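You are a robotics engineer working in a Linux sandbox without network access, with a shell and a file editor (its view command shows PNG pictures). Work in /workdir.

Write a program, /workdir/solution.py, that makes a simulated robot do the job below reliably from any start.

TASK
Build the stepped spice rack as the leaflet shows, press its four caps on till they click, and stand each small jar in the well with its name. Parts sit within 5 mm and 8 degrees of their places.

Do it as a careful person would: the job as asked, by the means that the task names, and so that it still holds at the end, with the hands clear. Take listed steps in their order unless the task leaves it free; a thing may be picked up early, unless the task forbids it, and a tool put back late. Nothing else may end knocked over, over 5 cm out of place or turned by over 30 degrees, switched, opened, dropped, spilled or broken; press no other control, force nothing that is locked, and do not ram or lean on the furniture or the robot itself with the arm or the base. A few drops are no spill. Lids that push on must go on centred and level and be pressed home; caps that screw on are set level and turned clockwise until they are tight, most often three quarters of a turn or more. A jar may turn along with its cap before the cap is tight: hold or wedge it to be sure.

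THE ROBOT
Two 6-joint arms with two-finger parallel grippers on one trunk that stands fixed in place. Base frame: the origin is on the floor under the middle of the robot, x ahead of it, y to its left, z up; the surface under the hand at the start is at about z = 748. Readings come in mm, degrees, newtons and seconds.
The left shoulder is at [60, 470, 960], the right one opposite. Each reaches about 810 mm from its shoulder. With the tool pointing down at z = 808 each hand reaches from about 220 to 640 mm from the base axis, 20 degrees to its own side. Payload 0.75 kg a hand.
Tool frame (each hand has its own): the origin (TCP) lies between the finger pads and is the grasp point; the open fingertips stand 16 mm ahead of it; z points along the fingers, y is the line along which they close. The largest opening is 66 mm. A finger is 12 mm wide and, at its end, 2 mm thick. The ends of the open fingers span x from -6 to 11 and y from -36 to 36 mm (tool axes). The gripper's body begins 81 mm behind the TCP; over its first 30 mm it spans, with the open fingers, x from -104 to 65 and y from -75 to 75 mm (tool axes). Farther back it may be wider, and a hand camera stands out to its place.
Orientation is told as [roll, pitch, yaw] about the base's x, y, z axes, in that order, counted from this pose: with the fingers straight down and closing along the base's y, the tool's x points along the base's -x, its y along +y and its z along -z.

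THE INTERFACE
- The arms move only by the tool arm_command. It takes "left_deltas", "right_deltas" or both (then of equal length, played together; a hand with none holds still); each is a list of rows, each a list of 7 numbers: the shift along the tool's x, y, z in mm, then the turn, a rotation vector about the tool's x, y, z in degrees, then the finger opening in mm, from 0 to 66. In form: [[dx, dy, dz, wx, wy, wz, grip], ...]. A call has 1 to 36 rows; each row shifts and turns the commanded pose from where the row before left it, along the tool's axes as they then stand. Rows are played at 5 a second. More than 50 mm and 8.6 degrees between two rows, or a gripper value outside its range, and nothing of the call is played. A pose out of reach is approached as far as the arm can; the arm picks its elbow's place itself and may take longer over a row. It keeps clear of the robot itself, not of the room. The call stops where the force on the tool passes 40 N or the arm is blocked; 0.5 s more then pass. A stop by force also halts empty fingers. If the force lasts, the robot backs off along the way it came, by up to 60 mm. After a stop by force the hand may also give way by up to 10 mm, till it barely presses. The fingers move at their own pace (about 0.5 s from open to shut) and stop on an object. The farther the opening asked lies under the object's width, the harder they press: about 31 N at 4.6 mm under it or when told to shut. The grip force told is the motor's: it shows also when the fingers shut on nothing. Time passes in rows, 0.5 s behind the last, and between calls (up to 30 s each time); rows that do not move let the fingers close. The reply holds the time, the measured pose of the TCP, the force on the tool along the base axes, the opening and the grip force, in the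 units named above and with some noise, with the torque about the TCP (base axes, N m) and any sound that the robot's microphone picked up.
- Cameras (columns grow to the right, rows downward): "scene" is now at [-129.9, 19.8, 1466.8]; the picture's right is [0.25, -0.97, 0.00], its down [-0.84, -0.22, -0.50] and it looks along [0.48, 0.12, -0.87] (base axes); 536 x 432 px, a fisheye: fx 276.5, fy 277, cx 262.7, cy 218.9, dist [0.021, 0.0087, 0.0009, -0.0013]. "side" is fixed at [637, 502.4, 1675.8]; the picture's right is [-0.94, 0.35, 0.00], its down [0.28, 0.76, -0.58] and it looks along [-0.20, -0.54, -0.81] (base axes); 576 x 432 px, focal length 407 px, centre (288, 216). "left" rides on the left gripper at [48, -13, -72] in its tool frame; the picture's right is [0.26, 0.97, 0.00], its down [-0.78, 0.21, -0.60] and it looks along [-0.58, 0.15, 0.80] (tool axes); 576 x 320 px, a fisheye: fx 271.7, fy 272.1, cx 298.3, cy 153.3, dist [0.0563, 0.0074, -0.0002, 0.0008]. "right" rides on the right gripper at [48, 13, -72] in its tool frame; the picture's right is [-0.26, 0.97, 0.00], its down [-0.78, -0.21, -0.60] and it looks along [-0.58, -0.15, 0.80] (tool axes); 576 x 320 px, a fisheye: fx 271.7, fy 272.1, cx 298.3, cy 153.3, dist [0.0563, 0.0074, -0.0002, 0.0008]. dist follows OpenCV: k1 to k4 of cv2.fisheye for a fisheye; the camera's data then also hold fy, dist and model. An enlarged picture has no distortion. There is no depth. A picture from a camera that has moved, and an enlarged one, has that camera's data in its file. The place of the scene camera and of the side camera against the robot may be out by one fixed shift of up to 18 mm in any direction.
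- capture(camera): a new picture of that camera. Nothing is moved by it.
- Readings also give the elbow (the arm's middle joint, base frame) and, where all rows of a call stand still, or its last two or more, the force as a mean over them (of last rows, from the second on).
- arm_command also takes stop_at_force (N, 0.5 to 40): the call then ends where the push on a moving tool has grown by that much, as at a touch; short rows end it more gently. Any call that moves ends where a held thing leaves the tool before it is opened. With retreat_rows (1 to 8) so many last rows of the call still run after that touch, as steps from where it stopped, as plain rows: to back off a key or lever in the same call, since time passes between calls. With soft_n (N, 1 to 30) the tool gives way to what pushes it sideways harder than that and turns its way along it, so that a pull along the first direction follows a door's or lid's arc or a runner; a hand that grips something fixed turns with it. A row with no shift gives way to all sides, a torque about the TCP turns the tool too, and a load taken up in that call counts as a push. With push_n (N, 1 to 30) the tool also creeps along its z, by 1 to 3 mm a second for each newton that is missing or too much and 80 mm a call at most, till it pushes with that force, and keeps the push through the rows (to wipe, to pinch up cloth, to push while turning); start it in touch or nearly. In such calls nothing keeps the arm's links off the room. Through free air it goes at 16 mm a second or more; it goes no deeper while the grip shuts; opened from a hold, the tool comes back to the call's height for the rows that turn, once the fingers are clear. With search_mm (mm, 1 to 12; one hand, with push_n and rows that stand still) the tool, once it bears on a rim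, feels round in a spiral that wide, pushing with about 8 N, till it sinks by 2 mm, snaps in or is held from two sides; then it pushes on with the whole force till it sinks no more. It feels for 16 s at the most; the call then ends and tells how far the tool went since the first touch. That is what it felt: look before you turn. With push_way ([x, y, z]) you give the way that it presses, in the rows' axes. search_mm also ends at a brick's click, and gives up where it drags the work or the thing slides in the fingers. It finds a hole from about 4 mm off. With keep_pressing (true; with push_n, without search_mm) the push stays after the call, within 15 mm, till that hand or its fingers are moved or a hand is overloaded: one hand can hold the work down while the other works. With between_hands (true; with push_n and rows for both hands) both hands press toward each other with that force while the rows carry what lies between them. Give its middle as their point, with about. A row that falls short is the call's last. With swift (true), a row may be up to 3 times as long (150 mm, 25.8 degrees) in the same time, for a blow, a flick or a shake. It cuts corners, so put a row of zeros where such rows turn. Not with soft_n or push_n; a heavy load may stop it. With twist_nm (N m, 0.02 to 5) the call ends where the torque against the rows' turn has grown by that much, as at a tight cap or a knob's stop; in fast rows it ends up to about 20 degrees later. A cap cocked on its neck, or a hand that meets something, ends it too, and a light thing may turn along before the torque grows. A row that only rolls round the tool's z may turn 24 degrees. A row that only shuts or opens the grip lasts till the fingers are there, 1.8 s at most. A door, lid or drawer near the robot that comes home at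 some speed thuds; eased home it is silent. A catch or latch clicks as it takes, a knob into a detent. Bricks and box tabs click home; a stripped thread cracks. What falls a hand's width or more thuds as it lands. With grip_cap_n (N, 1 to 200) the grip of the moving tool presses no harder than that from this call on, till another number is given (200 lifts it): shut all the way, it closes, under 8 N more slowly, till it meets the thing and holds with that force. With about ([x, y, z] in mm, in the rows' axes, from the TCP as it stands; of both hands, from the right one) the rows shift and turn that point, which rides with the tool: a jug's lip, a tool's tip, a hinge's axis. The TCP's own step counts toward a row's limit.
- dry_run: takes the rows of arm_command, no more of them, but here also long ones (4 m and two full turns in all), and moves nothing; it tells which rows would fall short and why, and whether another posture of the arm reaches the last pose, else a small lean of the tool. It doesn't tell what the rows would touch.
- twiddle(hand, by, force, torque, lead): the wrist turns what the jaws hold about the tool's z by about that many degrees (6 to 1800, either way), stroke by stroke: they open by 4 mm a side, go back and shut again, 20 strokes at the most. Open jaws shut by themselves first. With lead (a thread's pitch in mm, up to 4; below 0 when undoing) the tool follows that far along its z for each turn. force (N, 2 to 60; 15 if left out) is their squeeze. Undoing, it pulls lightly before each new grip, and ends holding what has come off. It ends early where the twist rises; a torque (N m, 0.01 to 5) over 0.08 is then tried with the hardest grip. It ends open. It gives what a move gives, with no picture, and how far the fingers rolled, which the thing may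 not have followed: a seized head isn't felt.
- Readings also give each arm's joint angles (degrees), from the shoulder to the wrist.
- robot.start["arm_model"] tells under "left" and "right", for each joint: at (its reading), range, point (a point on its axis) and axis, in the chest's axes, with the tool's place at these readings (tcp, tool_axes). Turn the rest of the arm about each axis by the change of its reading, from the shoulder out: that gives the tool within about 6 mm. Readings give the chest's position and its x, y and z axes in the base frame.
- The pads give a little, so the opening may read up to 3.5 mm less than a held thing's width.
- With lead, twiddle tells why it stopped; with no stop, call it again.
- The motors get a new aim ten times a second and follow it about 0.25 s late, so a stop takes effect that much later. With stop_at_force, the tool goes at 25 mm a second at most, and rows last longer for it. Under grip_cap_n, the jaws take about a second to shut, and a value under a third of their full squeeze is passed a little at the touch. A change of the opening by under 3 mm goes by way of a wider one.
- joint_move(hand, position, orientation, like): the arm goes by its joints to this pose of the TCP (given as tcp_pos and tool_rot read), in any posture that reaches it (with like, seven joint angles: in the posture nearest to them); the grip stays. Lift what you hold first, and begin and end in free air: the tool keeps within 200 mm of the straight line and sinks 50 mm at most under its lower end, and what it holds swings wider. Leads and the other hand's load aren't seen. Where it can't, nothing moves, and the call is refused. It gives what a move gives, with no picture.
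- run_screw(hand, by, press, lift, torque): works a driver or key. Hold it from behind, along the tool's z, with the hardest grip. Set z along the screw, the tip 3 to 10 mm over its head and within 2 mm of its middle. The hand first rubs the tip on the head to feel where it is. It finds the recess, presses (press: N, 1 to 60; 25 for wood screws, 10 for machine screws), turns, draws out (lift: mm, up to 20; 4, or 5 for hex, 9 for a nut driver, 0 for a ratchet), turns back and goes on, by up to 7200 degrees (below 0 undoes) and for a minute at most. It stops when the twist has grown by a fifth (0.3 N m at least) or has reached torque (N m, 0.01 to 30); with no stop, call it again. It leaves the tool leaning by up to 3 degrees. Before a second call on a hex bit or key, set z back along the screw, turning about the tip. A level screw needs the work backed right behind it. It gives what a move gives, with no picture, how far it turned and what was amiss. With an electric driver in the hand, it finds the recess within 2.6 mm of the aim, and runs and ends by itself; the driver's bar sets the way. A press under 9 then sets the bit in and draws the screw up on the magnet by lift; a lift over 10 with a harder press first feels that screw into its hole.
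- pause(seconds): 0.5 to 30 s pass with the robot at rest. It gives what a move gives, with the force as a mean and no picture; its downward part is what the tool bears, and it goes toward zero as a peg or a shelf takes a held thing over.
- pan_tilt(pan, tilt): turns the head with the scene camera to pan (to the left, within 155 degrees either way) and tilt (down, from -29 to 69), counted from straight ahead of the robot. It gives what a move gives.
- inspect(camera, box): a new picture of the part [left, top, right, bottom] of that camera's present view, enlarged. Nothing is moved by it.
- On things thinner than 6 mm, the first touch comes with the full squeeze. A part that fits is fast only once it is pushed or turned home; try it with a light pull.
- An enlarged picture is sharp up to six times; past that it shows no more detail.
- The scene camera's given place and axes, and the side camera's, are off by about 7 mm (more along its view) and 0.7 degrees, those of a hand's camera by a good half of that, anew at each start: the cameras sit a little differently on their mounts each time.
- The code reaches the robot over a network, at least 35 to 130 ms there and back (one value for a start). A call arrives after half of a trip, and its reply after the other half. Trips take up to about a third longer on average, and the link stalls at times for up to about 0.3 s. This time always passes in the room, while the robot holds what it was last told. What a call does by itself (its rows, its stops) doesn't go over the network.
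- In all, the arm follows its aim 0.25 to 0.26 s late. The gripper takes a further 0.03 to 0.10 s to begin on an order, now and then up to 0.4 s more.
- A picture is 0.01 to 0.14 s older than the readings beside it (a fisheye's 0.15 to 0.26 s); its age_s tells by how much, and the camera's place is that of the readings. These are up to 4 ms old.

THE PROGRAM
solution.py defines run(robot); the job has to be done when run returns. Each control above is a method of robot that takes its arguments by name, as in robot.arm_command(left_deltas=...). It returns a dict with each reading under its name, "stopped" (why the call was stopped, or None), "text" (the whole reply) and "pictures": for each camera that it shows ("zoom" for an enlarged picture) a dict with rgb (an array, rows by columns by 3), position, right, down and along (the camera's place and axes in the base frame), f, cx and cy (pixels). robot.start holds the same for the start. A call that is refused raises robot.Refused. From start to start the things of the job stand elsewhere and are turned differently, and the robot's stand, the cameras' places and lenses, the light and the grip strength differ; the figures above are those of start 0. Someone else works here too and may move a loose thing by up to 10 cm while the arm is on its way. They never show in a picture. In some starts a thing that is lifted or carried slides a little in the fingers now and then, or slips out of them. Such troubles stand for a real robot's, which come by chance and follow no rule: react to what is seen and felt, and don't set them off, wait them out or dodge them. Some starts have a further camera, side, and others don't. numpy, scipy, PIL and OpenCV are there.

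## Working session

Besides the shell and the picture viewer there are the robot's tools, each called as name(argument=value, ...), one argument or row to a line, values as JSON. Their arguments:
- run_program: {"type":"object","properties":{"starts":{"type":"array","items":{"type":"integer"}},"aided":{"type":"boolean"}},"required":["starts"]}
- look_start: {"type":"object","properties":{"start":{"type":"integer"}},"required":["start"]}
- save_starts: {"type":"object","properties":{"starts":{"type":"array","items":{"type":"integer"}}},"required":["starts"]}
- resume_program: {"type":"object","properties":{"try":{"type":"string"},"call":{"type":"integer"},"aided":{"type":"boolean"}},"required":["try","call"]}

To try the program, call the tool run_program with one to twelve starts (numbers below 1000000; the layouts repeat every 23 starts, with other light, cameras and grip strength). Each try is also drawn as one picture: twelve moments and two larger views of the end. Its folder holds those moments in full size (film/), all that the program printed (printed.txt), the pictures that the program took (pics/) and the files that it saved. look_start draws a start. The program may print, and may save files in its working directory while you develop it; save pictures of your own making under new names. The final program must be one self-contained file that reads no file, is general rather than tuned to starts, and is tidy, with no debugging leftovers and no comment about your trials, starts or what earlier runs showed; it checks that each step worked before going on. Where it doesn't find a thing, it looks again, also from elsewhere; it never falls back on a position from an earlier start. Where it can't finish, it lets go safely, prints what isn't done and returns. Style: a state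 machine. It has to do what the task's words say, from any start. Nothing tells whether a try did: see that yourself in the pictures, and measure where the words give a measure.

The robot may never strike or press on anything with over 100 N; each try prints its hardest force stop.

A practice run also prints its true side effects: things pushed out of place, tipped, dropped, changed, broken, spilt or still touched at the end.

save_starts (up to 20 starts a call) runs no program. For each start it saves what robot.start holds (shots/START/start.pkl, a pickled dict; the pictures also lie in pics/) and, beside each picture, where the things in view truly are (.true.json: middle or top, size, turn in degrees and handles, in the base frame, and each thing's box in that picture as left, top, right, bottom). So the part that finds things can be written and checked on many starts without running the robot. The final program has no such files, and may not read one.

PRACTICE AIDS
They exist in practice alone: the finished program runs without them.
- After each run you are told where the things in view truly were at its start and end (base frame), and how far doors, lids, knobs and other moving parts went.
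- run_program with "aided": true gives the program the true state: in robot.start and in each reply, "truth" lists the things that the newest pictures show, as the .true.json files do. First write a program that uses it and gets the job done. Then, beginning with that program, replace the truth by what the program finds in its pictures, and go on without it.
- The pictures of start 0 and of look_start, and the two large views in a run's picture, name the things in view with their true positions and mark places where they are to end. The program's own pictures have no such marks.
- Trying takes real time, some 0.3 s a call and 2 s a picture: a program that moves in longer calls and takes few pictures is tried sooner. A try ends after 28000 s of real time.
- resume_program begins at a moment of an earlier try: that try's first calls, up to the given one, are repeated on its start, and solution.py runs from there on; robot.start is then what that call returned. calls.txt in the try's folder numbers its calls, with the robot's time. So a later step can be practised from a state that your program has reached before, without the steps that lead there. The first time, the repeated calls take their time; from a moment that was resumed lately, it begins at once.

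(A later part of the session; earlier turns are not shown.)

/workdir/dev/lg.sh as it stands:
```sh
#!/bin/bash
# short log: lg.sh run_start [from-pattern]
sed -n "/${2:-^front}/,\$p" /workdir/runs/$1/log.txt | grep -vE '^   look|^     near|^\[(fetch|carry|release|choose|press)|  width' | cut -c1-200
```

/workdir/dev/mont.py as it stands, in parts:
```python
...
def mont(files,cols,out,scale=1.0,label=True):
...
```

```bash
cd /workdir; dev/lg.sh 024_start22 | grep -v "before closing" | cut -c1-150 | head -150
```

```text
front [0.27 0.36]
missing {'jar': ['curry']}
STEP left side cost 5.1 [('left', 534.0, 165.0)] grasp [17.  0. 59.] tilt 10
[insert call 57 t 189 cpu 159 real 535]
  hover miss 0 [[-1.3, 0.4, -0.9], [-1.2, 0.3, -0.7]]
  hover miss 0 [[-1.2, 0.2, -0.9], [-1.1, 0.2, -0.7]]
  felt [[0.5, 0.5, 5.2], [0.5, 0.6, 5.4]]
  IN? True [[0.3, 0.2, 4.4], [0.3, 0.1, 5.8]]
  sunk [[0.8, -0.4, -1.6], [0.8, -0.3, -2.0]]
  STAYS [[0.8, 0.6, 1.2], [0.8, 0.6, -1.0]]
STEP right side cost 8.8 [('right', 531.0, -125.0)] grasp [14.  0. 59.] tilt 20
[insert call 80 t 240 cpu 174 real 648]
  hover miss 1 [[-1.5, 0.9, -4.0], [-1.4, 0.4, -3.0]]
  hover miss 1 [[-0.2, -1.1, -2.8], [-0.1, -0.7, -2.3]]
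  felt [[-0.0, 0.2, 5.3], [-0.0, -0.9, 4.9]]
  IN? True [[-0.4, -0.4, 4.9], [-0.4, -0.3, 5.3]]
  sunk [[-0.1, -0.6, -0.4], [-0.1, -0.2, -0.8]]
  STAYS [[0.7, 0.1, 0.9], [0.7, 0.2, -0.3]]
STEP light shelf cost 5.9 [('left', 490.0, 20.0)] grasp [ 0. 58. 21.] tilt 10
[insert call 102 t 279 cpu 179 real 738]
  hover miss 1 [[0.8, -0.3, -0.6], [0.4, 0.5, -0.5]]
  felt [[-0.3, -0.6, 15.6], [0.0, 0.1, 15.8]]
  IN? True [[-0.7, 0.3, 15.2], [0.5, 0.8, 16.0]]
  sunk [[0.0, -0.3, -0.2], [0.9, 0.1, 0.2]]
  STAYS [[-1.0, -0.5, 0.6], [0.8, 0.2, -0.1]]
STEP dark shelf cost 11.9 [('left', 553.0, 20.0)] grasp [ 0. 98. 21.] tilt 10
[insert call 122 t 313 cpu 185 real 822]
  hover miss 0 [[-0.1, 0.9, -0.5], [0.3, 1.6, -0.6]]
  hover miss 0 [[-0.4, 0.1, -3.0], [0.3, 0.7, -3.8]]
  felt [[-0.5, 0.4, 15.0], [-0.6, 1.0, 14.3]]
  IN? True [[-1.2, 0.7, 15.0], [-0.6, 1.0, 14.5]]
  sunk [[0.1, -2.2, -0.5], [0.5, -1.9, 2.0]]
  STAYS [[-0.7, 0.4, 0.5], [-0.2, 0.6, -0.2]]
STEP left cap of the light shelf cost 12.3 [('right', 322.0, -13.0), ('left', 491.0, 165.0)] grasp [ 4.  0. 22.] tilt 10
STEP left cap of the light shelf cost 5.4 [('left', 491.0, 165.0)] grasp [ 2.  0. 23.] tilt 10
[insert call 158 t 386 cpu 197 real 972]
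  hover miss 0 [[0.6, 1.2, -0.2]]
  hover miss 0 [[0.6, 0.5, -0.6]]
  felt [[1.3, -0.3, 0.7]]
  IN? True [[0.9, 0.5, 0.8]]
  STAYS [[1.1, 0.3, 0.1]]
PRESS left cap of the light shelf left 1.9953538322234822e-06 {}
   TEXT heard: snap
  press 6.0 [ 0.38  0.42 -0.11] [ 6.8 -5.3 10.9]
STEP right cap of the light shelf cost 5.5 [('right', 489.0, -125.0)] grasp [ 2.  0. 23.] tilt 10
[lose call 175 t 411 cpu 199 real 1022]
[search call 175 t 411 cpu 199 real 1022]
STEP right cap of the light shelf cost 5.5 [('right', 489.0, -125.0)] grasp [ 2.  0. 23.] tilt 10
[insert call 196 t 444 cpu 211 real 1094]
  hover miss 0 [[-0.0, -0.1, -0.4]]
  felt [[0.8, 1.6, 7.2]]
  IN? True [[0.9, -0.2, 0.8]]
  STAYS [[0.9, 0.6, -0.8]]
PRESS right cap of the light shelf right 0.11173087320252442 {'snap': 1}
   TEXT heard: snap
  press 6.0 [-0.18  0.1  -3.93] [-1.5 -1.1  7.4]
STEP left cap of the dark shelf cost 13.0 [('right', 322.0, -13.0), ('left', 555.0, 164.0)] grasp [ 4.  0. 22.] tilt 10
STEP left cap of the dark shelf cost 5.4 [('left', 555.0, 164.0)] grasp [ 2.  0. 23.] tilt 10
[insert call 233 t 506 cpu 217 real 1216]
  hover miss 0 [[0.0, 0.9, -1.4]]
  hover miss 0 [[-0.4, -0.2, -0.9]]
  felt [[1.9, -0.1, 0.5]]
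  IN? True [[1.6, 0.6, 0.5]]
  STAYS [[0.2, 0.8, 0.2]]
PRESS left cap of the dark shelf left 0.11126294299744101 {'snap': 2}
  press 6.0 [0.21 0.57 0.53] [-12.8   8.7   5.9]
   TEXT heard: snap
  press 13.0 [ 0.32  0.49 -0.39] [12.1 -8.2 12.2]
STEP right cap of the dark shelf cost 5.9 [('right', 552.0, -125.0)] grasp [ 0.  0. 23.] tilt 20
[insert call 256 t 543 cpu 220 real 1294]
  hover miss 0 [[0.5, -0.2, -0.2]]
  felt [[1.1, -0.1, 1.3]]
  IN? True [[1.1, -0.0, 0.4]]
  STAYS [[0.5, -0.2, -0.6]]
PRESS right cap of the dark shelf right 0.7177901748951702 {'snap': 3}
   TEXT heard: snap
  press 6.0 [-0.69 -0.8  -1.99] [-9.  -5.7  4.2]
STEP rail cost 9.6 [('left', 596.0, 19.0)] grasp [ -0. 107.  23.] tilt 40
[insert call 279 t 588 cpu 226 real 1384]
  hover miss 0 [[0.2, -0.3, -9.4], [1.1, 1.0, -11.3]]
  felt [[1.3, -3.6, 7.8], [1.1, -2.2, 12.1]]
  IN? True [[1.4, -1.1, 9.3], [5.3, 0.2, -3.0]]
[insert call 287 t 619 cpu 243 real 1484]
  hover miss 1 [[0.7, -0.0, -0.6], [-0.2, 0.7, -1.1]]
  felt [[-0.1, -0.1, 1.0], [-0.3, 0.6, 1.3]]
  IN? True [[0.2, -0.3, 1.2], [0.8, 0.6, 0.7]]
  sunk [[1.2, -2.9, -1.1], [0.5, -2.0, 3.6]]
  STAYS [[-1.3, -0.4, 1.4], [0.8, 0.4, 0.1]]
STEP rose jar cost 5.5 [('right', 553.0, -82.0)] grasp [-1.  0. 73.] tilt 30
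[insert call 308 t 681 cpu 269 real 1627]
  hover miss 0 [[-0.2, -0.4, -1.4]]
  felt [[0.5, 1.6, 1.9]]
  IN? True [[1.4, -1.5, 2.2]]
  STAYS [[0.4, 1.3, 1.9]]
STEP sumac jar cost 6.7 [('right', 554.0, -32.0)] grasp [-3.  0. 73.] tilt 40
[insert call 323 t 709 cpu 274 real 1690]
  hover miss 0 [[0.5, -0.8, -0.5]]
  hover miss 0 [[1.0, -0.6, -1.0]]
  felt [[0.4, 0.3, 2.0]]
  IN? True [[2.1, 2.1, 0.5]]
  STAYS [[-1.0, 0.7, 0.7]]
STEP curry jar cost 13.1 [('right', 347.0, 11.0), ('left', 555.0, 17.0)] grasp [ 1.  0. 73.] tilt 30
STEP curry jar cost 5.8 [('left', 555.0, 17.0)] grasp [-1.  0. 73.] tilt 30
[insert call 355 t 774 cpu 283 real 1818]
  hover miss 0 [[-0.6, -0.0, -2.9]]
  felt [[0.1, -2.1, 2.9]]
  IN? True [[-0.6, -1.9, 3.3]]
[insert call 360 t 786 cpu 287 real 1853]
  hover miss 0 [[1.1, 0.3, -0.0]]
  hover miss 0 [[-0.1, 0.4, -2.0]]
  felt [[1.7, -1.5, 7.1]]
  IN? True [[2.7, -2.4, 8.9]]
[insert call 366 t 798 cpu 290 real 1888]
  hover miss 0 [[0.6, -1.0, -1.1]]
  hover miss 0 [[0.1, -0.9, 4.3]]
  felt [[3.3, -3.4, 9.6]]
  IN? True [[2.9, -3.1, 9.1]]
[insert call 372 t 810 cpu 294 real 1924]
  hover miss 0 [[0.3, -0.9, 0.3]]
  hover miss 0 [[-0.2, -0.4, -0.9]]
  felt [[1.9, -3.2, 9.2]]
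  IN? True [[-0.1, -2.1, 8.3]]
[insert call 378 t 823 cpu 298 real 1966]
[recover call 378 t 823 cpu 298 real 1966]
STEP curry jar cost 5.6 [('left', 555.0, 20.0)] grasp [-1.  0. 73.] tilt 30
[insert call 394 t 846 cpu 301 real 2020]
  hover miss 0 [[-0.3, -1.4, -0.6]]
  hover miss 0 [[-1.5, 0.5, -2.4]]
  felt [[0.6, -2.5, 1.9]]
  IN? True [[-2.2, -2.1, 2.2]]
  STAYS [[-1.1, -0.2, 2.0]]
STEP poppy jar cost 12.0 [('right', 347.0, 11.0), ('left', 555.0, 69.0)] grasp [ 3.  0. 73.] tilt 30
STEP poppy jar cost 5.4 [('left', 555.0, 69.0)] grasp [-1.  0. 73.] tilt 30
[insert call 426 t 915 cpu 310 real 2147]
  hover miss 0 [[-0.1, -0.0, -3.0]]
  felt [[1.3, -2.1, 1.6]]
  IN? True [[-1.1, -1.6, 2.1]]
  STAYS [[0.7, -0.2, 3.0]]
STEP poppy jar cost 5.4 [('left', 553.0, 69.0)] grasp [-1.  0. 73.] tilt 30
[insert call 441 t 940 cpu 316 real 2210]
  hover miss 0 [[0.5, 0.4, -2.0]]
  felt [[0.6, -0.8, 1.7]]
  IN? True [[-1.4, -1.8, 2.0]]
  STAYS [[-0.4, 0.5, 0.8]]
STEP cinnamon jar cost 11.9 [('right', 347.0, 11.0), ('left', 554.0, 120.0)] grasp [ 3.  0. 73.] tilt 20
STEP cinnamon jar cost 5.2 [('left', 554.0, 120.0)] grasp [ 1.  0. 73.] tilt 20
[insert call 471 t 1004 cpu 326 real 2346]
  hover miss 0 [[0.4, -0.7, -2.3]]
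  felt [[1.3, -1.1, 1.0]]
  IN? True [[-0.1, -0.0, 3.0]]
```

```bash
cd /workdir; for s in 6 18 0; do echo "=== $s"; dev/lg.sh 024_start$s | grep -v "before closing" | cut -c1-150 | awk -v s=$s '(s==6 && /STEP dark/)||(s!=6 && /STEP left cap/){f=1} f'; done
```

```text
=== 6
STEP dark shelf cost 5.7 [('left', 524.0, 93.0)] grasp [ 0. 18. 21.] tilt 10
[insert call 136 t 345 cpu 147 real 855]
  hover miss 1 [[0.2, 0.1, -0.4], [0.0, 0.7, -0.1]]
  felt [[0.5, -0.7, 17.3], [0.6, -0.2, 15.7]]
  IN? True [[2.1, -0.3, 24.8], [0.3, 0.3, 4.9]]
[insert call 143 t 361 cpu 154 real 905]
  hover miss 1 [[2.5, -2.2, 8.0], [1.1, -2.0, 10.0]]
  hover miss 1 [[2.6, -2.4, 6.8], [1.2, -2.3, 11.3]]
  felt [[3.1, -4.8, 34.5], [1.6, -4.6, 40.3]]
  IN? True [[4.2, -3.3, 46.6], [2.4, -1.7, 24.4]]
[insert call 151 t 395 cpu 178 real 1031]
  hover miss 1 [[3.8, -4.5, 14.7], [3.8, -4.0, 21.0]]
  hover miss 1 [[4.0, -5.1, 13.6], [3.6, -4.6, 20.8]]
  felt [[4.7, -6.5, 38.9], [3.0, -5.8, 47.6]]
  IN? True [[5.0, -5.0, 44.9], [5.0, -4.5, 44.5]]
[insert call 159 t 430 cpu 202 real 1141]
  hover miss 1 [[2.9, -5.0, 14.0], [2.9, -4.6, 20.4]]
  hover miss 1 [[3.0, -5.2, 13.6], [3.0, -4.9, 20.6]]
  felt [[3.8, -4.9, 33.9], [1.5, -4.5, 40.8]]
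  IN? True [[2.9, -3.5, 41.7], [3.4, -3.1, 37.1]]
[insert call 167 t 465 cpu 228 real 1249]
[recover call 167 t 465 cpu 228 real 1249]
[finish call 169 t 468 cpu 233 real 1260]
=== 18
STEP left cap of the light shelf cost 12.3 [('right', 392.0, -50.0), ('left', 485.0, 230.0)] grasp [ 4.  0. 22.] tilt 20
STEP left cap of the light shelf cost 6.7 [('left', 485.0, 230.0)] grasp [ 0.  0. 23.] tilt 20
[insert call 185 t 416 cpu 157 real 993]
  hover miss 0 [[0.9, 1.1, -0.1]]
  hover miss 0 [[0.6, 0.3, -0.4]]
  felt [[1.7, 0.7, 1.1]]
  IN? True [[2.3, 0.6, 0.1]]
  STAYS [[1.4, -0.1, -0.9]]
PRESS left cap of the light shelf left 3.56553041317611e-05 {}
  press 6.0 [ 1.2  -0.24  1.9 ] [ 0.4  0.3 11.1]
   TEXT heard: snap
  press 13.0 [ 1.23 -0.02  1.12] [-4.2  3.3 15.4]
STEP right cap of the light shelf cost 5.4 [('right', 483.0, -60.0)] grasp [ 2.  0. 23.] tilt 10
[insert call 208 t 450 cpu 160 real 1068]
  hover miss 0 [[0.2, -0.7, -0.9]]
  felt [[1.8, -0.2, -0.4]]
  IN? True [[1.6, 1.2, -0.3]]
  STAYS [[1.1, 0.6, -0.5]]
PRESS right cap of the light shelf right 0.11111111239366288 {'snap': 1}
  press 6.0 [-0.79 -0.81 -0.08] [-6.2 -4.7  4.8]
   TEXT heard: snap
  press 13.0 [-0.45 -0.53 -1.3 ] [ 3.9  5.4 11.7]
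STEP left cap of the dark shelf cost 12.9 [('right', 392.0, -50.0), ('left', 547.0, 231.0)] grasp [ 4.  0. 22.] tilt 20
STEP left cap of the dark shelf cost 6.6 [('left', 547.0, 231.0)] grasp [ 0.  0. 23.] tilt 20
[insert call 245 t 518 cpu 167 real 1192]
  hover miss 0 [[0.3, 0.5, -0.6]]
  felt [[3.0, 1.4, 4.5]]
  IN? True [[0.6, 0.2, 2.7]]
  STAYS [[-0.1, -0.1, -0.3]]
PRESS left cap of the dark shelf left 1.3587878743143116e-06 {'snap': 2}
  press 6.0 [0.3  0.42 2.65] [-1.2  0.4 10. ]
   TEXT heard: snap
  press 13.0 [-0.02 -0.69  1.56] [ 1.9 -0.7 17.1]
STEP right cap of the dark shelf cost 10.0 [('right', 548.0, -60.0)] grasp [ 0.  0. 23.] tilt 20
[insert call 267 t 553 cpu 170 real 1267]
  hover miss 0 [[-0.6, 0.3, -0.8]]
  felt [[2.2, -1.3, 0.9]]
  IN? True [[2.1, 0.7, 1.0]]
  STAYS [[0.4, 0.4, -0.2]]
PRESS right cap of the dark shelf right 0.4444511114567923 {'snap': 3}
   TEXT heard: snap
  press 6.0 [ 0.26  1.41 -1.56] [ 6.   5.5 10.8]
STEP rail cost 6.2 [('left', 591.0, 85.0)] grasp [-0. 27. 23.] tilt 40
[insert call 291 t 593 cpu 174 real 1343]
  hover miss 1 [[-0.4, -0.2, -0.2], [0.4, 0.4, -1.0]]
  felt [[0.1, 0.4, 3.7], [0.2, 1.0, 5.6]]
  IN? True [[0.3, -0.3, -0.5], [1.4, 0.0, 11.3]]
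[insert call 299 t 610 cpu 178 real 1393]
  hover miss 1 [[0.1, -0.6, -0.5], [-0.7, -0.4, -1.0]]
  felt [[1.7, -1.4, 9.3], [1.9, -1.3, 12.7]]
  IN? True [[2.5, -0.6, 9.6], [2.0, -0.3, 12.0]]
[insert call 307 t 635 cpu 188 real 1466]
  hover miss 1 [[-0.4, 0.0, -1.0], [0.7, 0.1, -0.2]]
  felt [[1.4, -1.7, 12.4], [3.2, -1.6, 19.1]]
  IN? True [[-0.0, -2.3, 12.2], [5.8, -2.1, 21.5]]
[insert call 315 t 665 cpu 205 real 1554]
  hover miss 1 [[0.0, -0.1, -0.3], [0.3, 0.3, -0.8]]
  felt [[1.5, -2.3, 9.6], [3.3, -1.9, 14.1]]
  IN? True [[2.9, -0.7, 11.9], [2.8, -0.3, 11.8]]
[insert call 323 t 688 cpu 214 real 1617]
[recover call 323 t 688 cpu 214 real 1617]
[finish call 325 t 691 cpu 217 real 1623]
=== 0
STEP left cap of the light shelf cost 8.8 [('left', 489.0, 89.0)] grasp [-4.  0. 23.] tilt 40
[insert call 164 t 418 cpu 185 real 992]
  hover miss 0 [[0.4, 0.6, -0.9]]
  felt [[2.0, -1.4, 6.9]]
  IN? True [[1.5, -0.8, 7.3]]
[insert call 169 t 425 cpu 186 real 1012]
  hover miss 0 [[1.1, 0.8, 0.3]]
  hover miss 0 [[-0.9, -0.3, -1.4]]
  felt [[0.4, -1.5, 6.3]]
  IN? True [[0.7, -0.5, 7.3]]
[insert call 175 t 432 cpu 187 real 1033]
  hover miss 0 [[0.3, -0.2, 0.2]]
  felt [[2.1, -1.3, 6.9]]
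  IN? True [[2.8, -0.5, 7.2]]
[insert call 180 t 438 cpu 188 real 1051]
  hover miss 0 [[-0.3, -1.0, 0.0]]
  hover miss 0 [[-0.3, 1.1, -1.3]]
  felt [[1.5, -1.8, 7.2]]
  IN? True [[2.3, -0.4, 7.5]]
[insert call 186 t 445 cpu 188 real 1070]
[recover call 186 t 445 cpu 188 real 1070]
STEP left cap of the light shelf cost 5.5 [('left', 490.0, 88.0)] grasp [ 2.  0. 23.] tilt 10
[insert call 202 t 467 cpu 191 real 1118]
  hover miss 0 [[-1.6, -0.4, -0.5]]
  hover miss 0 [[-0.0, -0.6, -1.0]]
  felt [[1.4, 0.7, 2.1]]
  IN? True [[1.6, 0.1, 2.1]]
  STAYS [[1.6, -0.7, 0.0]]
PRESS left cap of the light shelf left 0.13035565121430967 {}
  press 6.0 [-0.46  0.26 -1.13] [ 3.4 -2.5  9.7]
  press 13.0 [-0.68  0.75 -1.62] [ 8.6 -7.6  9.9]
  press 20.0 [-1.48  1.25 -1.73] [10.1 -7.5 12.3]
  press 28.0 [-1.58  1.24 -2.03] [-7.1  6.5 21.1]
   TEXT heard: snap
STEP right cap of the light shelf cost 5.4 [('right', 494.0, -200.0)] grasp [ 4.  0. 22.] tilt 0
[insert call 228 t 520 cpu 196 real 1211]
  hover miss 0 [[0.8, -0.0, 0.1]]
  felt [[1.0, -1.0, 0.5]]
  IN? True [[1.7, 0.3, 0.2]]
  STAYS [[0.5, -0.2, 0.9]]
PRESS right cap of the light shelf right 3.0934037284467117e-07 {'snap': 1}
  press 6.0 [-0.22 -0.23 -1.87] [3.4 2.5 9. ]
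  press 13.0 [-0.51 -0.54 -1.78] [13.1  8.6  4.6]
  press 20.0 [-1.2  -1.05 -1.78] [0.9 1.3 3.9]
   TEXT heard: snap
  press 28.0 [-0.22 -0.44 -3.28] [-7.3 -5.  14.5]
STEP left cap of the dark shelf cost 12.7 [('right', 323.0, 6.0), ('left', 553.0, 91.0)] grasp [ 2.  0. 23.] tilt 30
STEP left cap of the dark shelf cost 5.8 [('left', 553.0, 91.0)] grasp [-2.  0. 23.] tilt 30
[insert call 267 t 586 cpu 201 real 1335]
  hover miss 0 [[-0.4, -0.4, -0.5]]
  felt [[1.2, -3.4, 7.8]]
  IN? True [[1.2, -1.6, 6.8]]
[insert call 272 t 593 cpu 203 real 1357]
  hover miss 0 [[0.8, 0.1, 0.4]]
  felt [[3.2, -2.1, 7.1]]
  IN? True [[2.6, -0.3, 6.3]]
[insert call 277 t 600 cpu 204 real 1377]
  hover miss 0 [[0.2, -0.2, 0.4]]
  felt [[1.5, -3.3, 6.8]]
  IN? True [[0.5, -1.5, 6.6]]
[insert call 282 t 606 cpu 206 real 1398]
  hover miss 0 [[0.4, -0.1, 1.0]]
   TEXT heard: pop
  felt [[2.7, -3.5, 6.7]]
  IN? True [[1.7, -1.2, 6.5]]
   TEXT heard: snap
[insert call 287 t 613 cpu 207 real 1418]
[recover call 287 t 613 cpu 207 real 1418]
[lose call 296 t 624 cpu 208 real 1443]
[search call 296 t 624 cpu 208 real 1443]
STEP left cap of the dark shelf cost 5.8 [('left', 555.0, 89.0)] grasp [-2.  0. 23.] tilt 30
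[insert call 316 t 653 cpu 216 real 1499]
  hover miss 0 [[-0.6, -0.5, -1.2]]
  felt [[0.2, -1.3, 1.5]]
  IN? True [[2.3, -3.2, -0.5]]
   TEXT heard: pop
[insert call 321 t 660 cpu 218 real 1519]
  hover miss 0 [[1.5, 0.2, -1.4]]
  hover miss 0 [[-0.6, 0.1, -2.4]]
  felt [[1.1, -4.5, 6.7]]
  IN? True [[0.1, -0.2, 7.3]]
[insert call 327 t 668 cpu 219 real 1536]
  hover miss 0 [[0.2, -0.4, 1.3]]
   TEXT heard: pop, pop
  felt [[1.9, -3.4, 6.8]]
  IN? True [[0.6, -0.5, 7.1]]
   TEXT heard: snap, snap
[insert call 332 t 675 cpu 221 real 1558]
  hover miss 0 [[0.5, 0.2, -0.6]]
   TEXT heard: pop
  felt [[2.1, -2.0, 6.9]]
  IN? True [[1.4, -0.9, 7.2]]
   TEXT heard: snap
[insert call 337 t 681 cpu 222 real 1579]
[recover call 337 t 681 cpu 222 real 1579]
PRESS left cap of the light shelf left 0.18633207340970565 {'snap': 6, 'pop': 5}
  press 6.0 [-0.39  0.34 -1.06] [ 6.1 -5.  13.5]
  press 13.0 [-0.49  0.83 -0.96] [-9.5  8.2  9.9]
  press 20.0 [-0.4   0.73 -1.15] [-8.4  8.  14.4]
  press 28.0 [-0.51  1.04 -1.44] [-4.4  4.2 19.8]
PRESS right cap of the light shelf right 0.0 {'snap': 6, 'pop': 5}
  press 6.0 [-0.27 -0.72 -3.44] [4.4 1.6 8.2]
  press 13.0 [-0.25 -1.01 -3.35] [13.6  7.5  2.6]
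  press 20.0 [-1.35 -1.72 -3.13] [0.5 1.2 0.1]
  press 28.0 [-1.15 -1.43 -3.34] [-6.3 -3.4  4.7]
PRESS left cap of the light shelf left 0.14654217776282108 {'snap': 6, 'pop': 5}
  press 6.0 [ 0.48  2.02 -1.23] [0.4 0.8 9.9]
  press 13.0 [ 0.59  1.92 -1.44] [ 8.5 -6.4 11.7]
  press 20.0 [ 0.48  2.32 -1.53] [ 4.  -1.5 14.7]
  press 28.0 [ 0.57  2.32 -1.72] [ 2.5 -0.6 21.1]
[finish call 373 t 746 cpu 226 real 1693]
```

View /workdir/runs/024_start22/film.png

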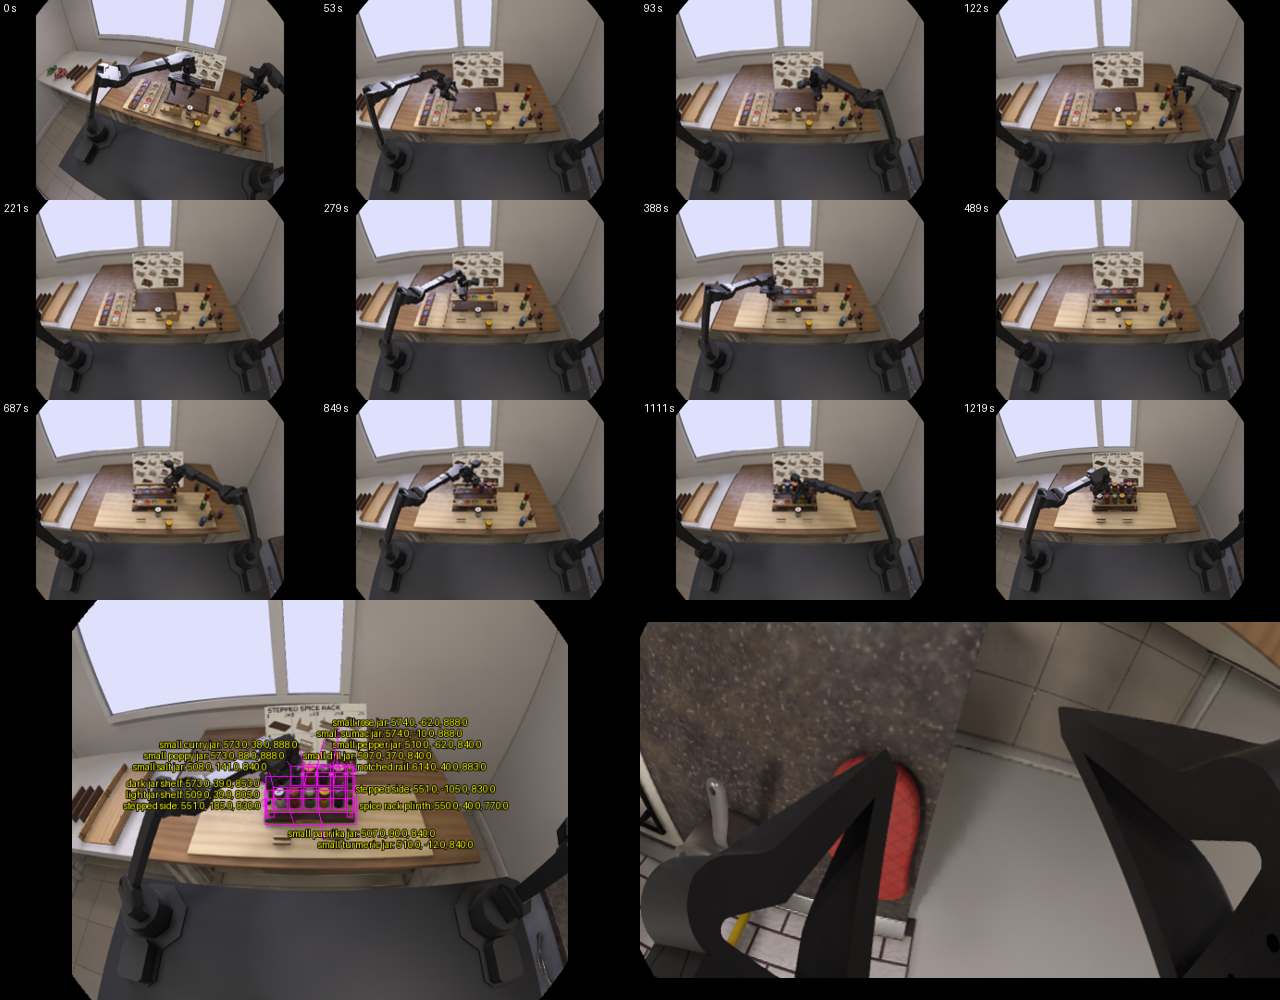

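```bash
cd /workdir; grep -n -A22 "STEP left cap of the light" runs/024_start0/log.txt | head -26 | cut -c1-230; cat dev/mont.py; cat dev/viz.py | head -60
```

```text
114:STEP left cap of the light shelf cost 8.8 [('left', 489.0, 89.0)] grasp [-4.  0. 23.] tilt 40
115-[fetch call 157 t 403 cpu 184 real 967]
116-   look 43 sup 0.88 215 | cap 0.94 15 w0.84 (0.5 -0.2 -0.8 0 0 0) | cam (1.1 0.4 -0.9 0 0.2 -0.2)
117-     near cap 1.00 of 6 [ 0.96 -1.51  0.  ]
118-   look 44 sup 0.88 144 | cap 0.92 22 w0.84 (0.3 -0.6 -0.1 0 0 0) | cam (-0.3 -0.1 -0.2 0 0 0)
119-  before closing [ 0.6   0.04 -0.7   0.07  0.15 -0.04]
120-  width 16.7
121-[carry call 163 t 415 cpu 184 real 985]
122-[insert call 164 t 418 cpu 185 real 992]
123-   look 45 sup 0.75 165 | cap 1.00 17 w1.00 (3.6 1.3 -1.1 0.1 -3.7 0) | plinth 0.79 114 w0.69 (-0.4 0.4 0 0 0 -0.1) | side 0.47 7 w0.29 (0.3 0 0 -0.1 0 0) | cam (0.1 0.3 -0.4 0.1 -0.2 0)
124-  hover miss 0 [[0.4, 0.6, -0.9]]
125-  felt [[2.0, -1.4, 6.9]]
126-   look 46 sup 0.75 149 | cap 1.00 16 w1.00 (0.4 0.2 -0.3 0.4 0.3 0) | plinth 0.83 105 w0.81 (0.2 -0.8 0 0 0 -0.1) | side 0.00 0 w1.00 (0 0 0 0 0 0) | cam (0 -0.3 0.5 0 0 0)
127-  IN? True [[1.5, -0.8, 7.3]]
128-[insert call 169 t 425 cpu 186 real 1012]
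129-   look 47 sup 0.81 171 | cap 1.00 16 w1.00 (0 0 0 0.1 -0.4 0) | plinth 0.88 122 w0.84 (-0.2 0.9 0 0 0 0.1) | side 0.67 8 w0.67 (0.8 0.1 0 -0.3 0 0) | cam (0 0.1 -0.6 0 0 0)
130-  hover miss 0 [[1.1, 0.8, 0.3]]
131-  hover miss 0 [[-0.9, -0.3, -1.4]]
132-  felt [[0.4, -1.5, 6.3]]
133-   look 48 sup 0.77 151 | cap 1.00 16 w1.00 (0.2 0.1 -0.1 0.4 0.6 0) | plinth 0.86 107 w0.84 (0 -0.7 0 0 0 -0.2) | side 0.00 0 w1.00 (0 0 0 0 0 0) | cam (0 -0.2 0.7 0.1 0 0)
134-  IN? True [[0.7, -0.5, 7.3]]
135-[insert call 175 t 432 cpu 187 real 1033]
136-   look 49 sup 0.80 168 | cap 1.00 16 w1.00 (-0.3 -0.1 0.1 0 -0.4 0) | plinth 0.86 119 w0.80 (-0.1 0.5 0 0 0 0.1) | side 0.58 7 w0.55 (0.8 0.1 0 -0.3 0 0) | cam (0.1 0.3 -0.5 0 0 -0.1)
--
154:STEP left cap of the light shelf cost 5.5 [('left', 490.0, 88.0)] grasp [ 2.  0. 23.] tilt 10
155-[fetch call 195 t 455 cpu 190 real 1094]
import sys,cv2,numpy as np
def mont(files,cols,out,scale=1.0,label=True):
    ims=[cv2.imread(f) if isinstance(f,str) else f for f in files]
    ims=[cv2.resize(i,None,fx=scale,fy=scale,interpolation=cv2.INTER_CUBIC if scale>1 else cv2.INTER_AREA) for i in ims]
    h=max(i.shape[0] for i in ims);w=max(i.shape[1] for i in ims)
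    rows=(len(ims)+cols-1)//cols
    M=np.zeros((rows*h,cols*w,3),np.uint8)
    for k,i in enumerate(ims):
        if label and isinstance(files[k],str):
            t=files[k].split('/'); t=t[-1][:-4]+(' '+t[-3][-10:] if len(t)>2 else '')
            cv2.putText(i,t,(2,12),0,0.45,(0,0,0),3);cv2.putText(i,t,(2,12),0,0.45,(0,255,255),1)
        M[k//cols*h:k//cols*h+i.shape[0],k%cols*w:k%cols*w+i.shape[1]]=i
    cv2.imwrite(out,M)
if __name__=='__main__':
    mont(sys.argv[4:],int(sys.argv[2]),sys.argv[1],float(sys.argv[3]))
from raw import *
from mont import mont
np.set_printoptions(linewidth=200,suppress=True,precision=2)
def draw(view,bodies,screens=(),scale=1,crop=None,col=(0,255,0)):
    im=cv2.resize(view.rgb[:,:,::-1],None,fx=scale,fy=scale,interpolation=cv2.INTER_CUBIC).copy()
    if bodies:
        F=Fit([view],bodies,[Unknown(view,spread(1,1))],screens)
        px,al,no,sl,ow=F.probes(view)
        for p,a in zip(px,al):
            A=((p-a*.6+.5)*scale-.5)*16;B=((p+a*.6+.5)*scale-.5)*16
            cv2.line(im,tuple(A.round().astype(int)),tuple(B.round().astype(int)),col,1,cv2.LINE_AA,4)
    if crop is not None: im=im[crop[1]*scale:crop[3]*scale,crop[0]*scale:crop[2]*scale]
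    return im
def ortho(view,origin,ex,ey,rx,ry,res=0.25,grid=10):
    xs=np.arange(rx[0],rx[1],res);ys=np.arange(ry[1],ry[0],-res)
    P=np.array(origin)+xs[None,:,None]*np.array(ex)+ys[:,None,None]*np.array(ey)
    im=view.sample(view.rgb,view.project(P))[:,:,::-1].copy()
    for x in range(int(np.ceil(rx[0]/grid))*grid,int(rx[1]),grid):
        u=int(round((x-rx[0])/res))
        for y in range(int(np.ceil(ry[0]/grid))*grid,int(ry[1]),grid):
            v=int(round((ry[1]-y)/res)); cv2.drawMarker(im,(u,v),(0,255,0),0,5,1)
        if x%(2*grid)==0: cv2.putText(im,str(x),(u-8,12),0,.4,(0,0,255),1)
    for y in range(int(np.ceil(ry[0]/grid))*grid,int(ry[1]),grid):
        cv2.putText(im,str(y),(0,int((ry[1]-y)/res)+4),0,.4,(0,0,255),1)
    return im
def pics(L,kind,h): return [e for e in L if e['kind']==kind and e['h']==h]
def pic(e): return list(e['r']['pictures'].values())[0]
```

```bash
cd /workdir/dev; cat parts/p40_fitting.py parts/p45_gripper.py
```

```text
# ----------------------------------------------------------------------------------------------
# Pictures, and the fitting of known outlines to the edges in them
# ----------------------------------------------------------------------------------------------

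class View:
    """One picture with its lens; frame is the camera's pose (x right, y down, z ahead)."""

    def __init__(self, picture, frame=None):
        self.rgb = np.ascontiguousarray(picture["rgb"][:, :, :3])
        self.height, self.width = self.rgb.shape[:2]
        self.focal = np.array([picture["f"], picture.get("fy", picture["f"])], float)
        self.centre = np.array([picture["cx"], picture["cy"]], float)
        self.fisheye = picture["dist"] if picture.get("model") == "fisheye" else None
        if self.fisheye is None:
            self.centre -= 0.5
        axes = np.array([picture["right"], picture["down"], picture["along"]], float).T
        left, _, right = np.linalg.svd(axes)
        self.told = pose(picture["position"], left @ right)
        self.frame = self.told if frame is None else frame
        self.tone = cv2.GaussianBlur(np.log(self.rgb.astype(np.float32) + 24.0), (0, 0), 0.7)
        self.screens = []

    @property
    def position(self):
        return self.frame[:3, 3]

    def project(self, points):
        local = (np.asarray(points, float) - self.position) @ self.frame[:3, :3]
        if self.fisheye is None:
            flat = local[..., :2] / np.maximum(local[..., 2:], 1e-3)
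        else:
            radius = np.maximum(np.linalg.norm(local[..., :2], axis=-1, keepdims=True), 1e-9)
            angle = np.arctan2(radius, local[..., 2:])
            bent = angle * np.polyval([*self.fisheye[::-1], 1.0], angle**2)
            flat = local[..., :2] * bent / radius
        return flat * self.focal + self.centre

    def rays(self, pixels):
        """World directions through pixels of an enlarged picture."""
        flat = (np.asarray(pixels, float) - self.centre) / self.focal
        return unit(np.concatenate([flat, np.ones_like(flat[..., :1])], -1) @ self.frame[:3, :3].T)

    def on_level(self, pixels, z):
        rays = self.rays(pixels)
        return self.position + rays * (z - self.position[2]) / rays[..., 2:]

    def inside(self, pixels, border=3.0):
        return ((pixels[..., 0] > border) & (pixels[..., 0] < self.width - 1 - border)
                & (pixels[..., 1] > border) & (pixels[..., 1] < self.height - 1 - border))

    def sees(self, points, bodies, margin=-0.25):
        """Which points are in the picture and hidden by no body."""
        seen = self.inside(self.project(points))
        for body, grown in [(b, margin) for b in bodies] + self.screens:
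            if seen.any():
                into = inverse(body.frame)
                seen[seen] = ~body.shape.blocks(place(into, self.position),
                                                place(into, points[seen]), grown)
        return seen

    def sample(self, image, pixels):
        grid = np.asarray(pixels, np.float32)
        flat = grid.reshape(-1, grid.shape[-2], 2) if grid.ndim > 2 else grid[None]
        values = cv2.remap(image, flat, None, cv2.INTER_LINEAR, borderMode=cv2.BORDER_REPLICATE)
        return values.reshape(grid.shape[:-1] + image.shape[2:])


def spread(shift=0.0, turn=0.0):
    """Six standard deviations as a matrix that maps unit normal numbers to a twist."""
    return np.diag(np.r_[np.broadcast_to(shift, 3), np.broadcast_to(turn, 3)].astype(float))


def own_spread(frame, shift=0.0, turn=0.0):
    """As spread, along the frame's own axes."""
    return np.kron(np.eye(2), frame[:3, :3]) @ spread(shift, turn)


class Unknown:
    """One rigid displacement to be found, shared by some bodies or views."""

    def __init__(self, members, scatter, centre=None):
        self.members = members if isinstance(members, list) else [members]
        self.scatter = scatter[:, np.abs(scatter).max(axis=0) > 0.0]
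        self.centre = self.members[0].position.copy() if centre is None else np.array(centre)
        self.twist = np.zeros(6)
        self.covariance = self.scatter @ self.scatter.T


class Fit:
    """Moves bodies and cameras until the bodies' outlines lie on edges in the pictures."""

    PITCH = 14.0
    EDGE_CONTRAST = 0.03
    EDGE_NOISE = 0.6

    def __init__(self, views, bodies, unknowns, screens=()):
        self.views, self.bodies, self.unknowns = views, bodies, unknowns
        self.screens = list(bodies) + list(screens)
        self.origin = {m: m.frame for u in unknowns for m in u.members}
        stops = np.cumsum([0] + [u.scatter.shape[1] for u in unknowns])
        self.slots = [slice(a, b) for a, b in zip(stops, stops[1:])]
        self.state = np.zeros(stops[-1])
        self.covariance = np.eye(stops[-1])
        self.owner, self.matched = np.zeros(0, int), np.zeros(0, bool)
        self.random = np.random.default_rng(0)

    def apply(self, state):
        self.state = state
        for member, frame in self.origin.items():
            member.frame = frame
        for unknown, slot in zip(self.unknowns, self.slots):
            unknown.twist = unknown.scatter @ state[slot]
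            for member in unknown.members:
                member.frame = nudged(member.frame, unknown.twist, unknown.centre)

    def probes(self, view):
        """Visible outline pieces: pixel, half length, normal, slope by state, and body."""
        points, halves, owner = [], [], []
        for index, body in enumerate(self.bodies):
            eye = place(inverse(body.frame), view.position)
            local, half = body.shape.outline(eye, view.focal[0], self.PITCH)
            points.append(place(body.frame, local))
            halves.append(half @ body.frame[:3, :3].T)
            owner.append(np.full(len(local), index))
        points, halves, owner = np.vstack(points), np.vstack(halves), np.concatenate(owner)
        keep = view.inside(view.project(points))
        points, halves, owner = points[keep], halves[keep], owner[keep]
        ends = np.vstack([points - halves, points + halves])
        ends += 1.2 * unit(view.position - ends)
        keep = view.sees(ends, self.screens).reshape(2, -1).all(axis=0)
        points, halves, owner = points[keep], halves[keep], owner[keep]
        pixels = view.project(points)
        along = view.project(points + halves) - pixels
        normal = unit(along[:, ::-1] * (1.0, -1.0))
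        gain = np.stack([((view.project(points + step) - pixels) * normal).sum(axis=1) * 100.0
                         for step in np.eye(3) * 0.01], axis=1)
        slope = np.zeros((len(points), len(self.state)))
        for unknown, slot in zip(self.unknowns, self.slots):
            share = np.array([b in unknown.members for b in self.bodies], float)[owner]
            share -= view in unknown.members
            lever = np.radians(np.cross(points - unknown.centre - unknown.twist[:3], gain))
            slope[:, slot] = share[:, None] * (np.c_[gain, lever] @ unknown.scatter)
        keep = np.linalg.norm(along, axis=1) > 0.7
        return pixels[keep], along[keep], normal[keep], slope[keep], owner[keep]

    def measure(self, reach=None):
        """Edge strength across every visible piece of outline, up to reach pixels away."""
        found = [(view, *self.probes(view)) for view in self.views]
        slope = np.vstack([f[4] for f in found])
        self.owner = np.concatenate([f[5] for f in found])
        self.matched = np.zeros(len(slope), bool)
        if len(slope) < 6:
            return None, None
        if reach is None:
            reach = int(np.clip(2.8 * np.percentile(np.linalg.norm(slope, axis=1), 85), 6, 110))
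        across = np.arange(-reach - 1.0, reach + 2.0)[None, None, :, None]
        lengthwise = np.linspace(-1.0, 1.0, 7)[None, :, None, None]
        strengths = []
        for view, pixels, along, normal, _, _ in found:
            if len(pixels):
                grid = (pixels[:, None, None] + lengthwise * along[:, None, None]
                        + across * normal[:, None, None])
                profile = view.sample(view.tone, grid).mean(axis=1)
                step = np.sqrt((((profile[:, 2:] - profile[:, :-2]) / 2) ** 2).mean(axis=2))
                strengths.append(step * view.inside(grid[:, 3, 1:-1], 1.0))
        return slope, np.vstack(strengths)

    def peaks(self, strength):
        """Merit of each local maximum of edge strength (else zero) and its exact offset."""
        before, here, after = strength[:, :-2], strength[:, 1:-1], strength[:, 2:]
        sharp = here - 0.7 * cv2.blur(strength, (9, 1))[:, 1:-1]
        merit = np.where((here >= before) & (here > after) & (sharp > 0.002),
                         sharp / (np.abs(sharp) + self.EDGE_CONTRAST / 3), 0.0)
        shift = 0.5 * (before - after) / np.minimum(before - 2 * here + after, -1e-9)
        middle = (merit.shape[1] - 1) // 2
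        return merit, np.arange(-middle, middle + 1) + np.clip(shift, -0.5, 0.5)

    def search(self, starts):
        """Wide search: many trial displacements, each drawn onto ever nearer edges."""
        slope, strength = self.measure()
        if slope is None:
            return
        merit, offset = self.peaks(strength)
        rows, middle = np.arange(len(slope)), (merit.shape[1] - 1) // 2
        gap = np.arange(-middle, middle + 1)[:, None] - np.arange(-middle, middle + 1)
        trials = np.vstack([np.zeros((1, len(self.state))),
                            self.random.normal(0.0, 1.1, (starts, len(self.state))) - self.state])
        first = min(max(middle / 6.0, 1.5), 9.0)
        for width, survivors in zip(np.geomspace(first, 1.0, 5), (120, 60, 30, 12, 1)):
            bell = np.exp(-0.5 * (gap / width) ** 2)
            mass = merit**2 @ bell
            pull = (merit**2 * offset) @ bell / np.maximum(mass, 1e-9)
            value = mass / (0.35 + mass)
            for refine in range(4):
                moved = trials @ slope.T
                at = np.clip(np.rint(moved).astype(int) + middle, 0, 2 * middle)
                weight = value[rows, at] * (np.abs(moved) <= middle)
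                score = weight.sum(axis=1) - 0.5 * ((trials + self.state) ** 2).sum(axis=1)
                keep = np.argsort(-score)[:survivors if refine == 3 else 200]
                trials, moved, at, weight = trials[keep], moved[keep], at[keep], weight[keep]
                if refine < 3:
                    weight = weight / width**2
                    normal = np.einsum("tp,pi,pj->tij", weight, slope, slope, optimize=True)
                    push = (weight * (pull[rows, at] - moved)) @ slope - trials - self.state
                    normal += np.eye(len(self.state))
                    trials = trials + 1.5 * np.linalg.solve(normal, push[..., None])[..., 0]
        self.apply(self.state + trials[0])

    def polish(self, widths):
        """Weighted least squares on the nearest edges."""
        slope, strength = self.measure(6)
        if slope is None:
            return
        merit, offset = self.peaks(strength)
        rows, change = np.arange(len(slope)), np.zeros(len(self.state))
        for width in widths:
            miss = offset - (slope @ change)[:, None]
            worth = merit * np.exp(-0.5 * (miss / width) ** 2)
            best = worth.argmax(axis=1)
            miss, weight = miss[rows, best], worth[rows, best] / self.EDGE_NOISE**2
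            normal = (slope.T * weight) @ slope + np.eye(len(change))
            change += np.linalg.solve(normal, slope.T @ (weight * miss) - self.state - change)
        self.matched = (np.abs(miss) < 1.2) & (merit[rows, best] > 0.3)
        self.slope, self.covariance = slope, np.linalg.inv(normal)
        self.apply(self.state + change)

    def run(self, starts=1500, rounds=1):
        """Fits from the given poses, and again from poses picked by chance while the fit is poor."""
        best = None
        for number in range(rounds):
            if number:
                self.apply(self.random.normal(0.0, 0.8, len(self.state)))
            if starts:
                self.search(starts)
            self.polish((2.5, 2.0, 1.5, 1.2))
            if best is None or self.evidence() > best[0]:
                best = self.evidence(), self.state
            if self.support()[0] > 0.72:
                break
        self.apply(best[1])
        self.polish((1.2, 1.0, 0.9))
        for unknown, slot in zip(self.unknowns, self.slots):
            unknown.covariance = unknown.scatter @ self.covariance[slot, slot] @ unknown.scatter.T
        return self

    def drop(self, unknown):
        """Takes one displacement back."""
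        state = self.state.copy()
        state[self.slots[self.unknowns.index(unknown)]] = 0.0
        self.apply(state)

    def support(self, *members):
        """The share of the visible outline that lies on edges, and how many pieces do."""
        chosen = self.matched[np.array([body in members or not members
                                        for body in self.bodies])[self.owner]]
        return (float(chosen.mean()) if len(chosen) else 0.0), int(chosen.sum())

    def weakest(self, unknown):
        """The support among those pieces that tell most about the least supported displacement."""
        if not self.matched.any():
            return 0.0
        slope = self.slope[:, self.slots[self.unknowns.index(unknown)]]
        told, borne = slope.T @ slope, slope[self.matched].T @ slope[self.matched]
        prior = np.eye(len(told))
        return float(np.linalg.eigvals(np.linalg.solve(told + prior, borne + prior)).real.min())

    def bears_out(self, unknown):
        share, count = self.support(*unknown.members)
        return share > 0.5 and count >= 6 and self.weakest(unknown) > 0.2

    def evidence(self):
        """Ranks rival fits of the same pictures."""
        return self.matched.sum() - 0.5 * len(self.matched) - 0.2 * self.state @ self.state


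# ----------------------------------------------------------------------------------------------
# The gripper's form, in tool axes
# ----------------------------------------------------------------------------------------------

FULL_OPENING = 66.0
FINGERTIP = np.array([4.5, 0.0, 16.5])
LINK_RADIUS = 45.0
FINGER_SECTIONS = np.array([  # depth behind the tip, x from, x to, y from, y to
    (0.0, -1.0, 10.5, 0.0, 2.0), (16.0, -6.5, 13.0, 0.0, 8.2), (45.0, -17.0, 18.0, 0.0, 20.0),
    (64.0, -25.0, 30.0, 0.0, 27.0), (92.0, -25.0, 30.0, 0.0, 27.0)])
HAND_BOXES = (((-36, -75, -112), (30, 75, -77)), ((28, -32, -100), (66, 32, -67)),
              ((-114, -25, -140), (-60, 25, -86)), ((-62, -25, -130), (-30, 25, -90)),
              ((-40, -40, -240), (40, 40, -112)))


def finger_points(opening, depths, across=2):
    """Points around both fingers at these depths behind the tips: (finger, depth, point, xyz)."""
    depths = np.asarray(depths, float)
    x0, x1, y0, y1 = (np.interp(depths, FINGER_SECTIONS[:, 0], column)
                      for column in FINGER_SECTIONS.T[1:])
    points = np.array([[np.c_[x, side * (opening / 2 + y), FINGERTIP[2] - depths]
                        for x in np.linspace(x0, x1, across) for y in (y0, y1)]
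                       for side in (1, -1)])
    return points.transpose(0, 2, 1, 3)


def box_points(low, high, pitch):
    """Points about pitch apart on the faces of a box."""
    ticks = [np.linspace(a, b, math.ceil((b - a) / pitch) + 1) for a, b in zip(low, high)]
    grid = np.stack(np.meshgrid(*ticks), axis=-1).reshape(-1, 3)
    return grid[((grid == low) | (grid == high)).any(axis=1)]


def gripper_shape(opening, boxes):
    shape = Shape()
    for finger in finger_points(opening, FINGER_SECTIONS[:, 0]):
        for near, far in zip(finger, finger[1:]):
            shape.hull(np.vstack([near, far]))
    for low, high in boxes:
        shape.box(low, high, outlined=False)
    return shape
```

```bash
cd /workdir; cat > dev/crop.py <<'E'
import sys,cv2
from mont import mont
out,cols,scale,box=sys.argv[1],int(sys.argv[2]),float(sys.argv[3]),eval(sys.argv[4])
ims=[]
for f in sys.argv[5:]:
    i=cv2.imread(f)[box[1]:box[3],box[0]:box[2]]
    i=cv2.resize(i,None,fx=scale,fy=scale,interpolation=cv2.INTER_CUBIC); cv2.putText(i,f.split('/')[-1][:-4],(2,12),0,.45,(0,255,255),1); ims.append(i)
mont(ims,cols,out)
E
cd dev; python3 crop.py ../v/a.jpg 3 2.4 "(200,90,400,260)" ../runs/024_start0/fit04{4,5,6}.jpg ../runs/024_start4/fit0{39,40,41}.jpg
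```

```text
(no output)
```

View /workdir/v/a.jpg

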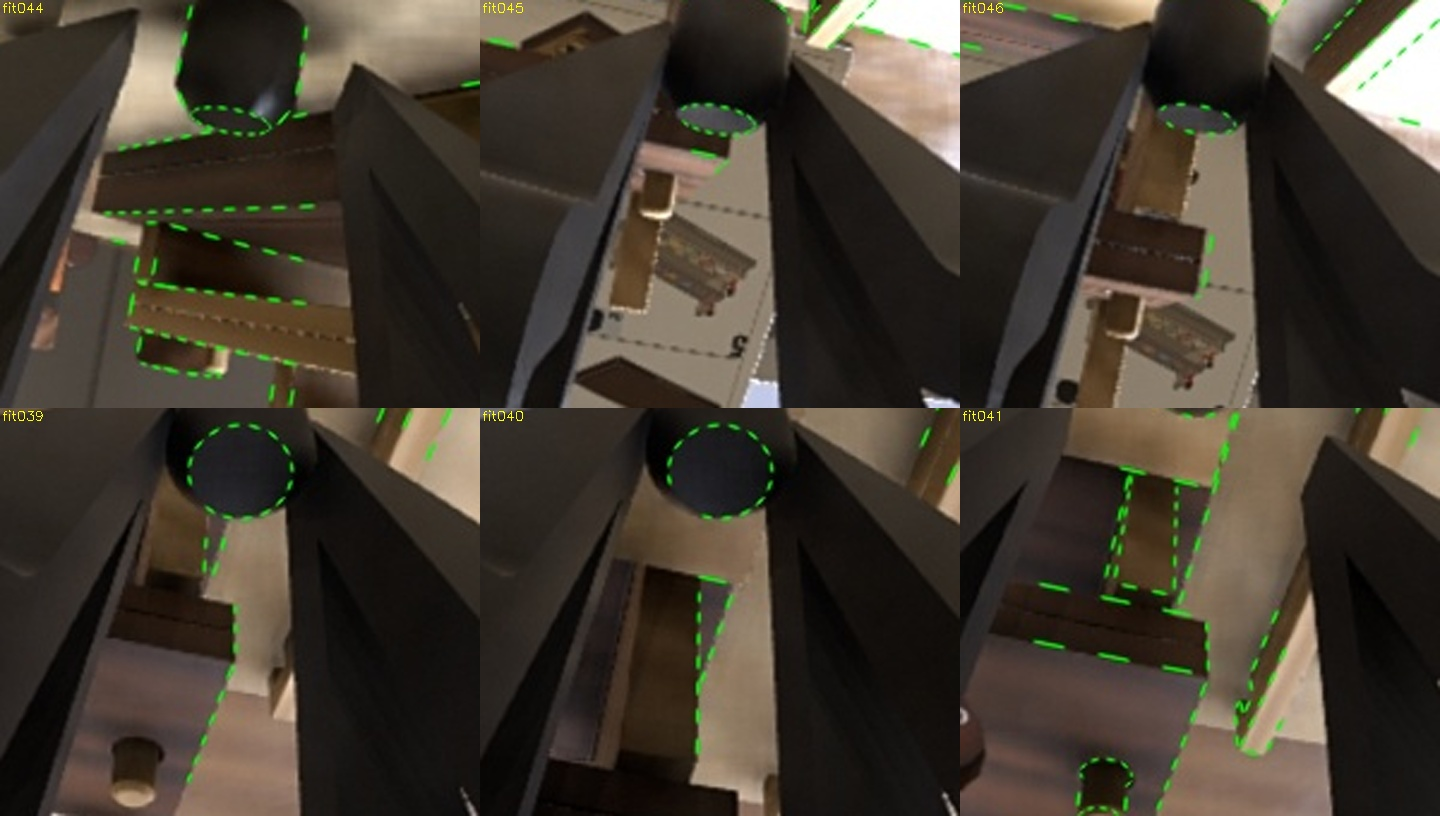

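```bash
cd /workdir/dev; python3 crop.py ../v/a.jpg 3 3 "(220,10,380,160)" ../runs/024_start0/fit04{4,5,6}.jpg ../runs/024_start4/fit04{0,1,3}.jpg
```

```text
(no output)
```

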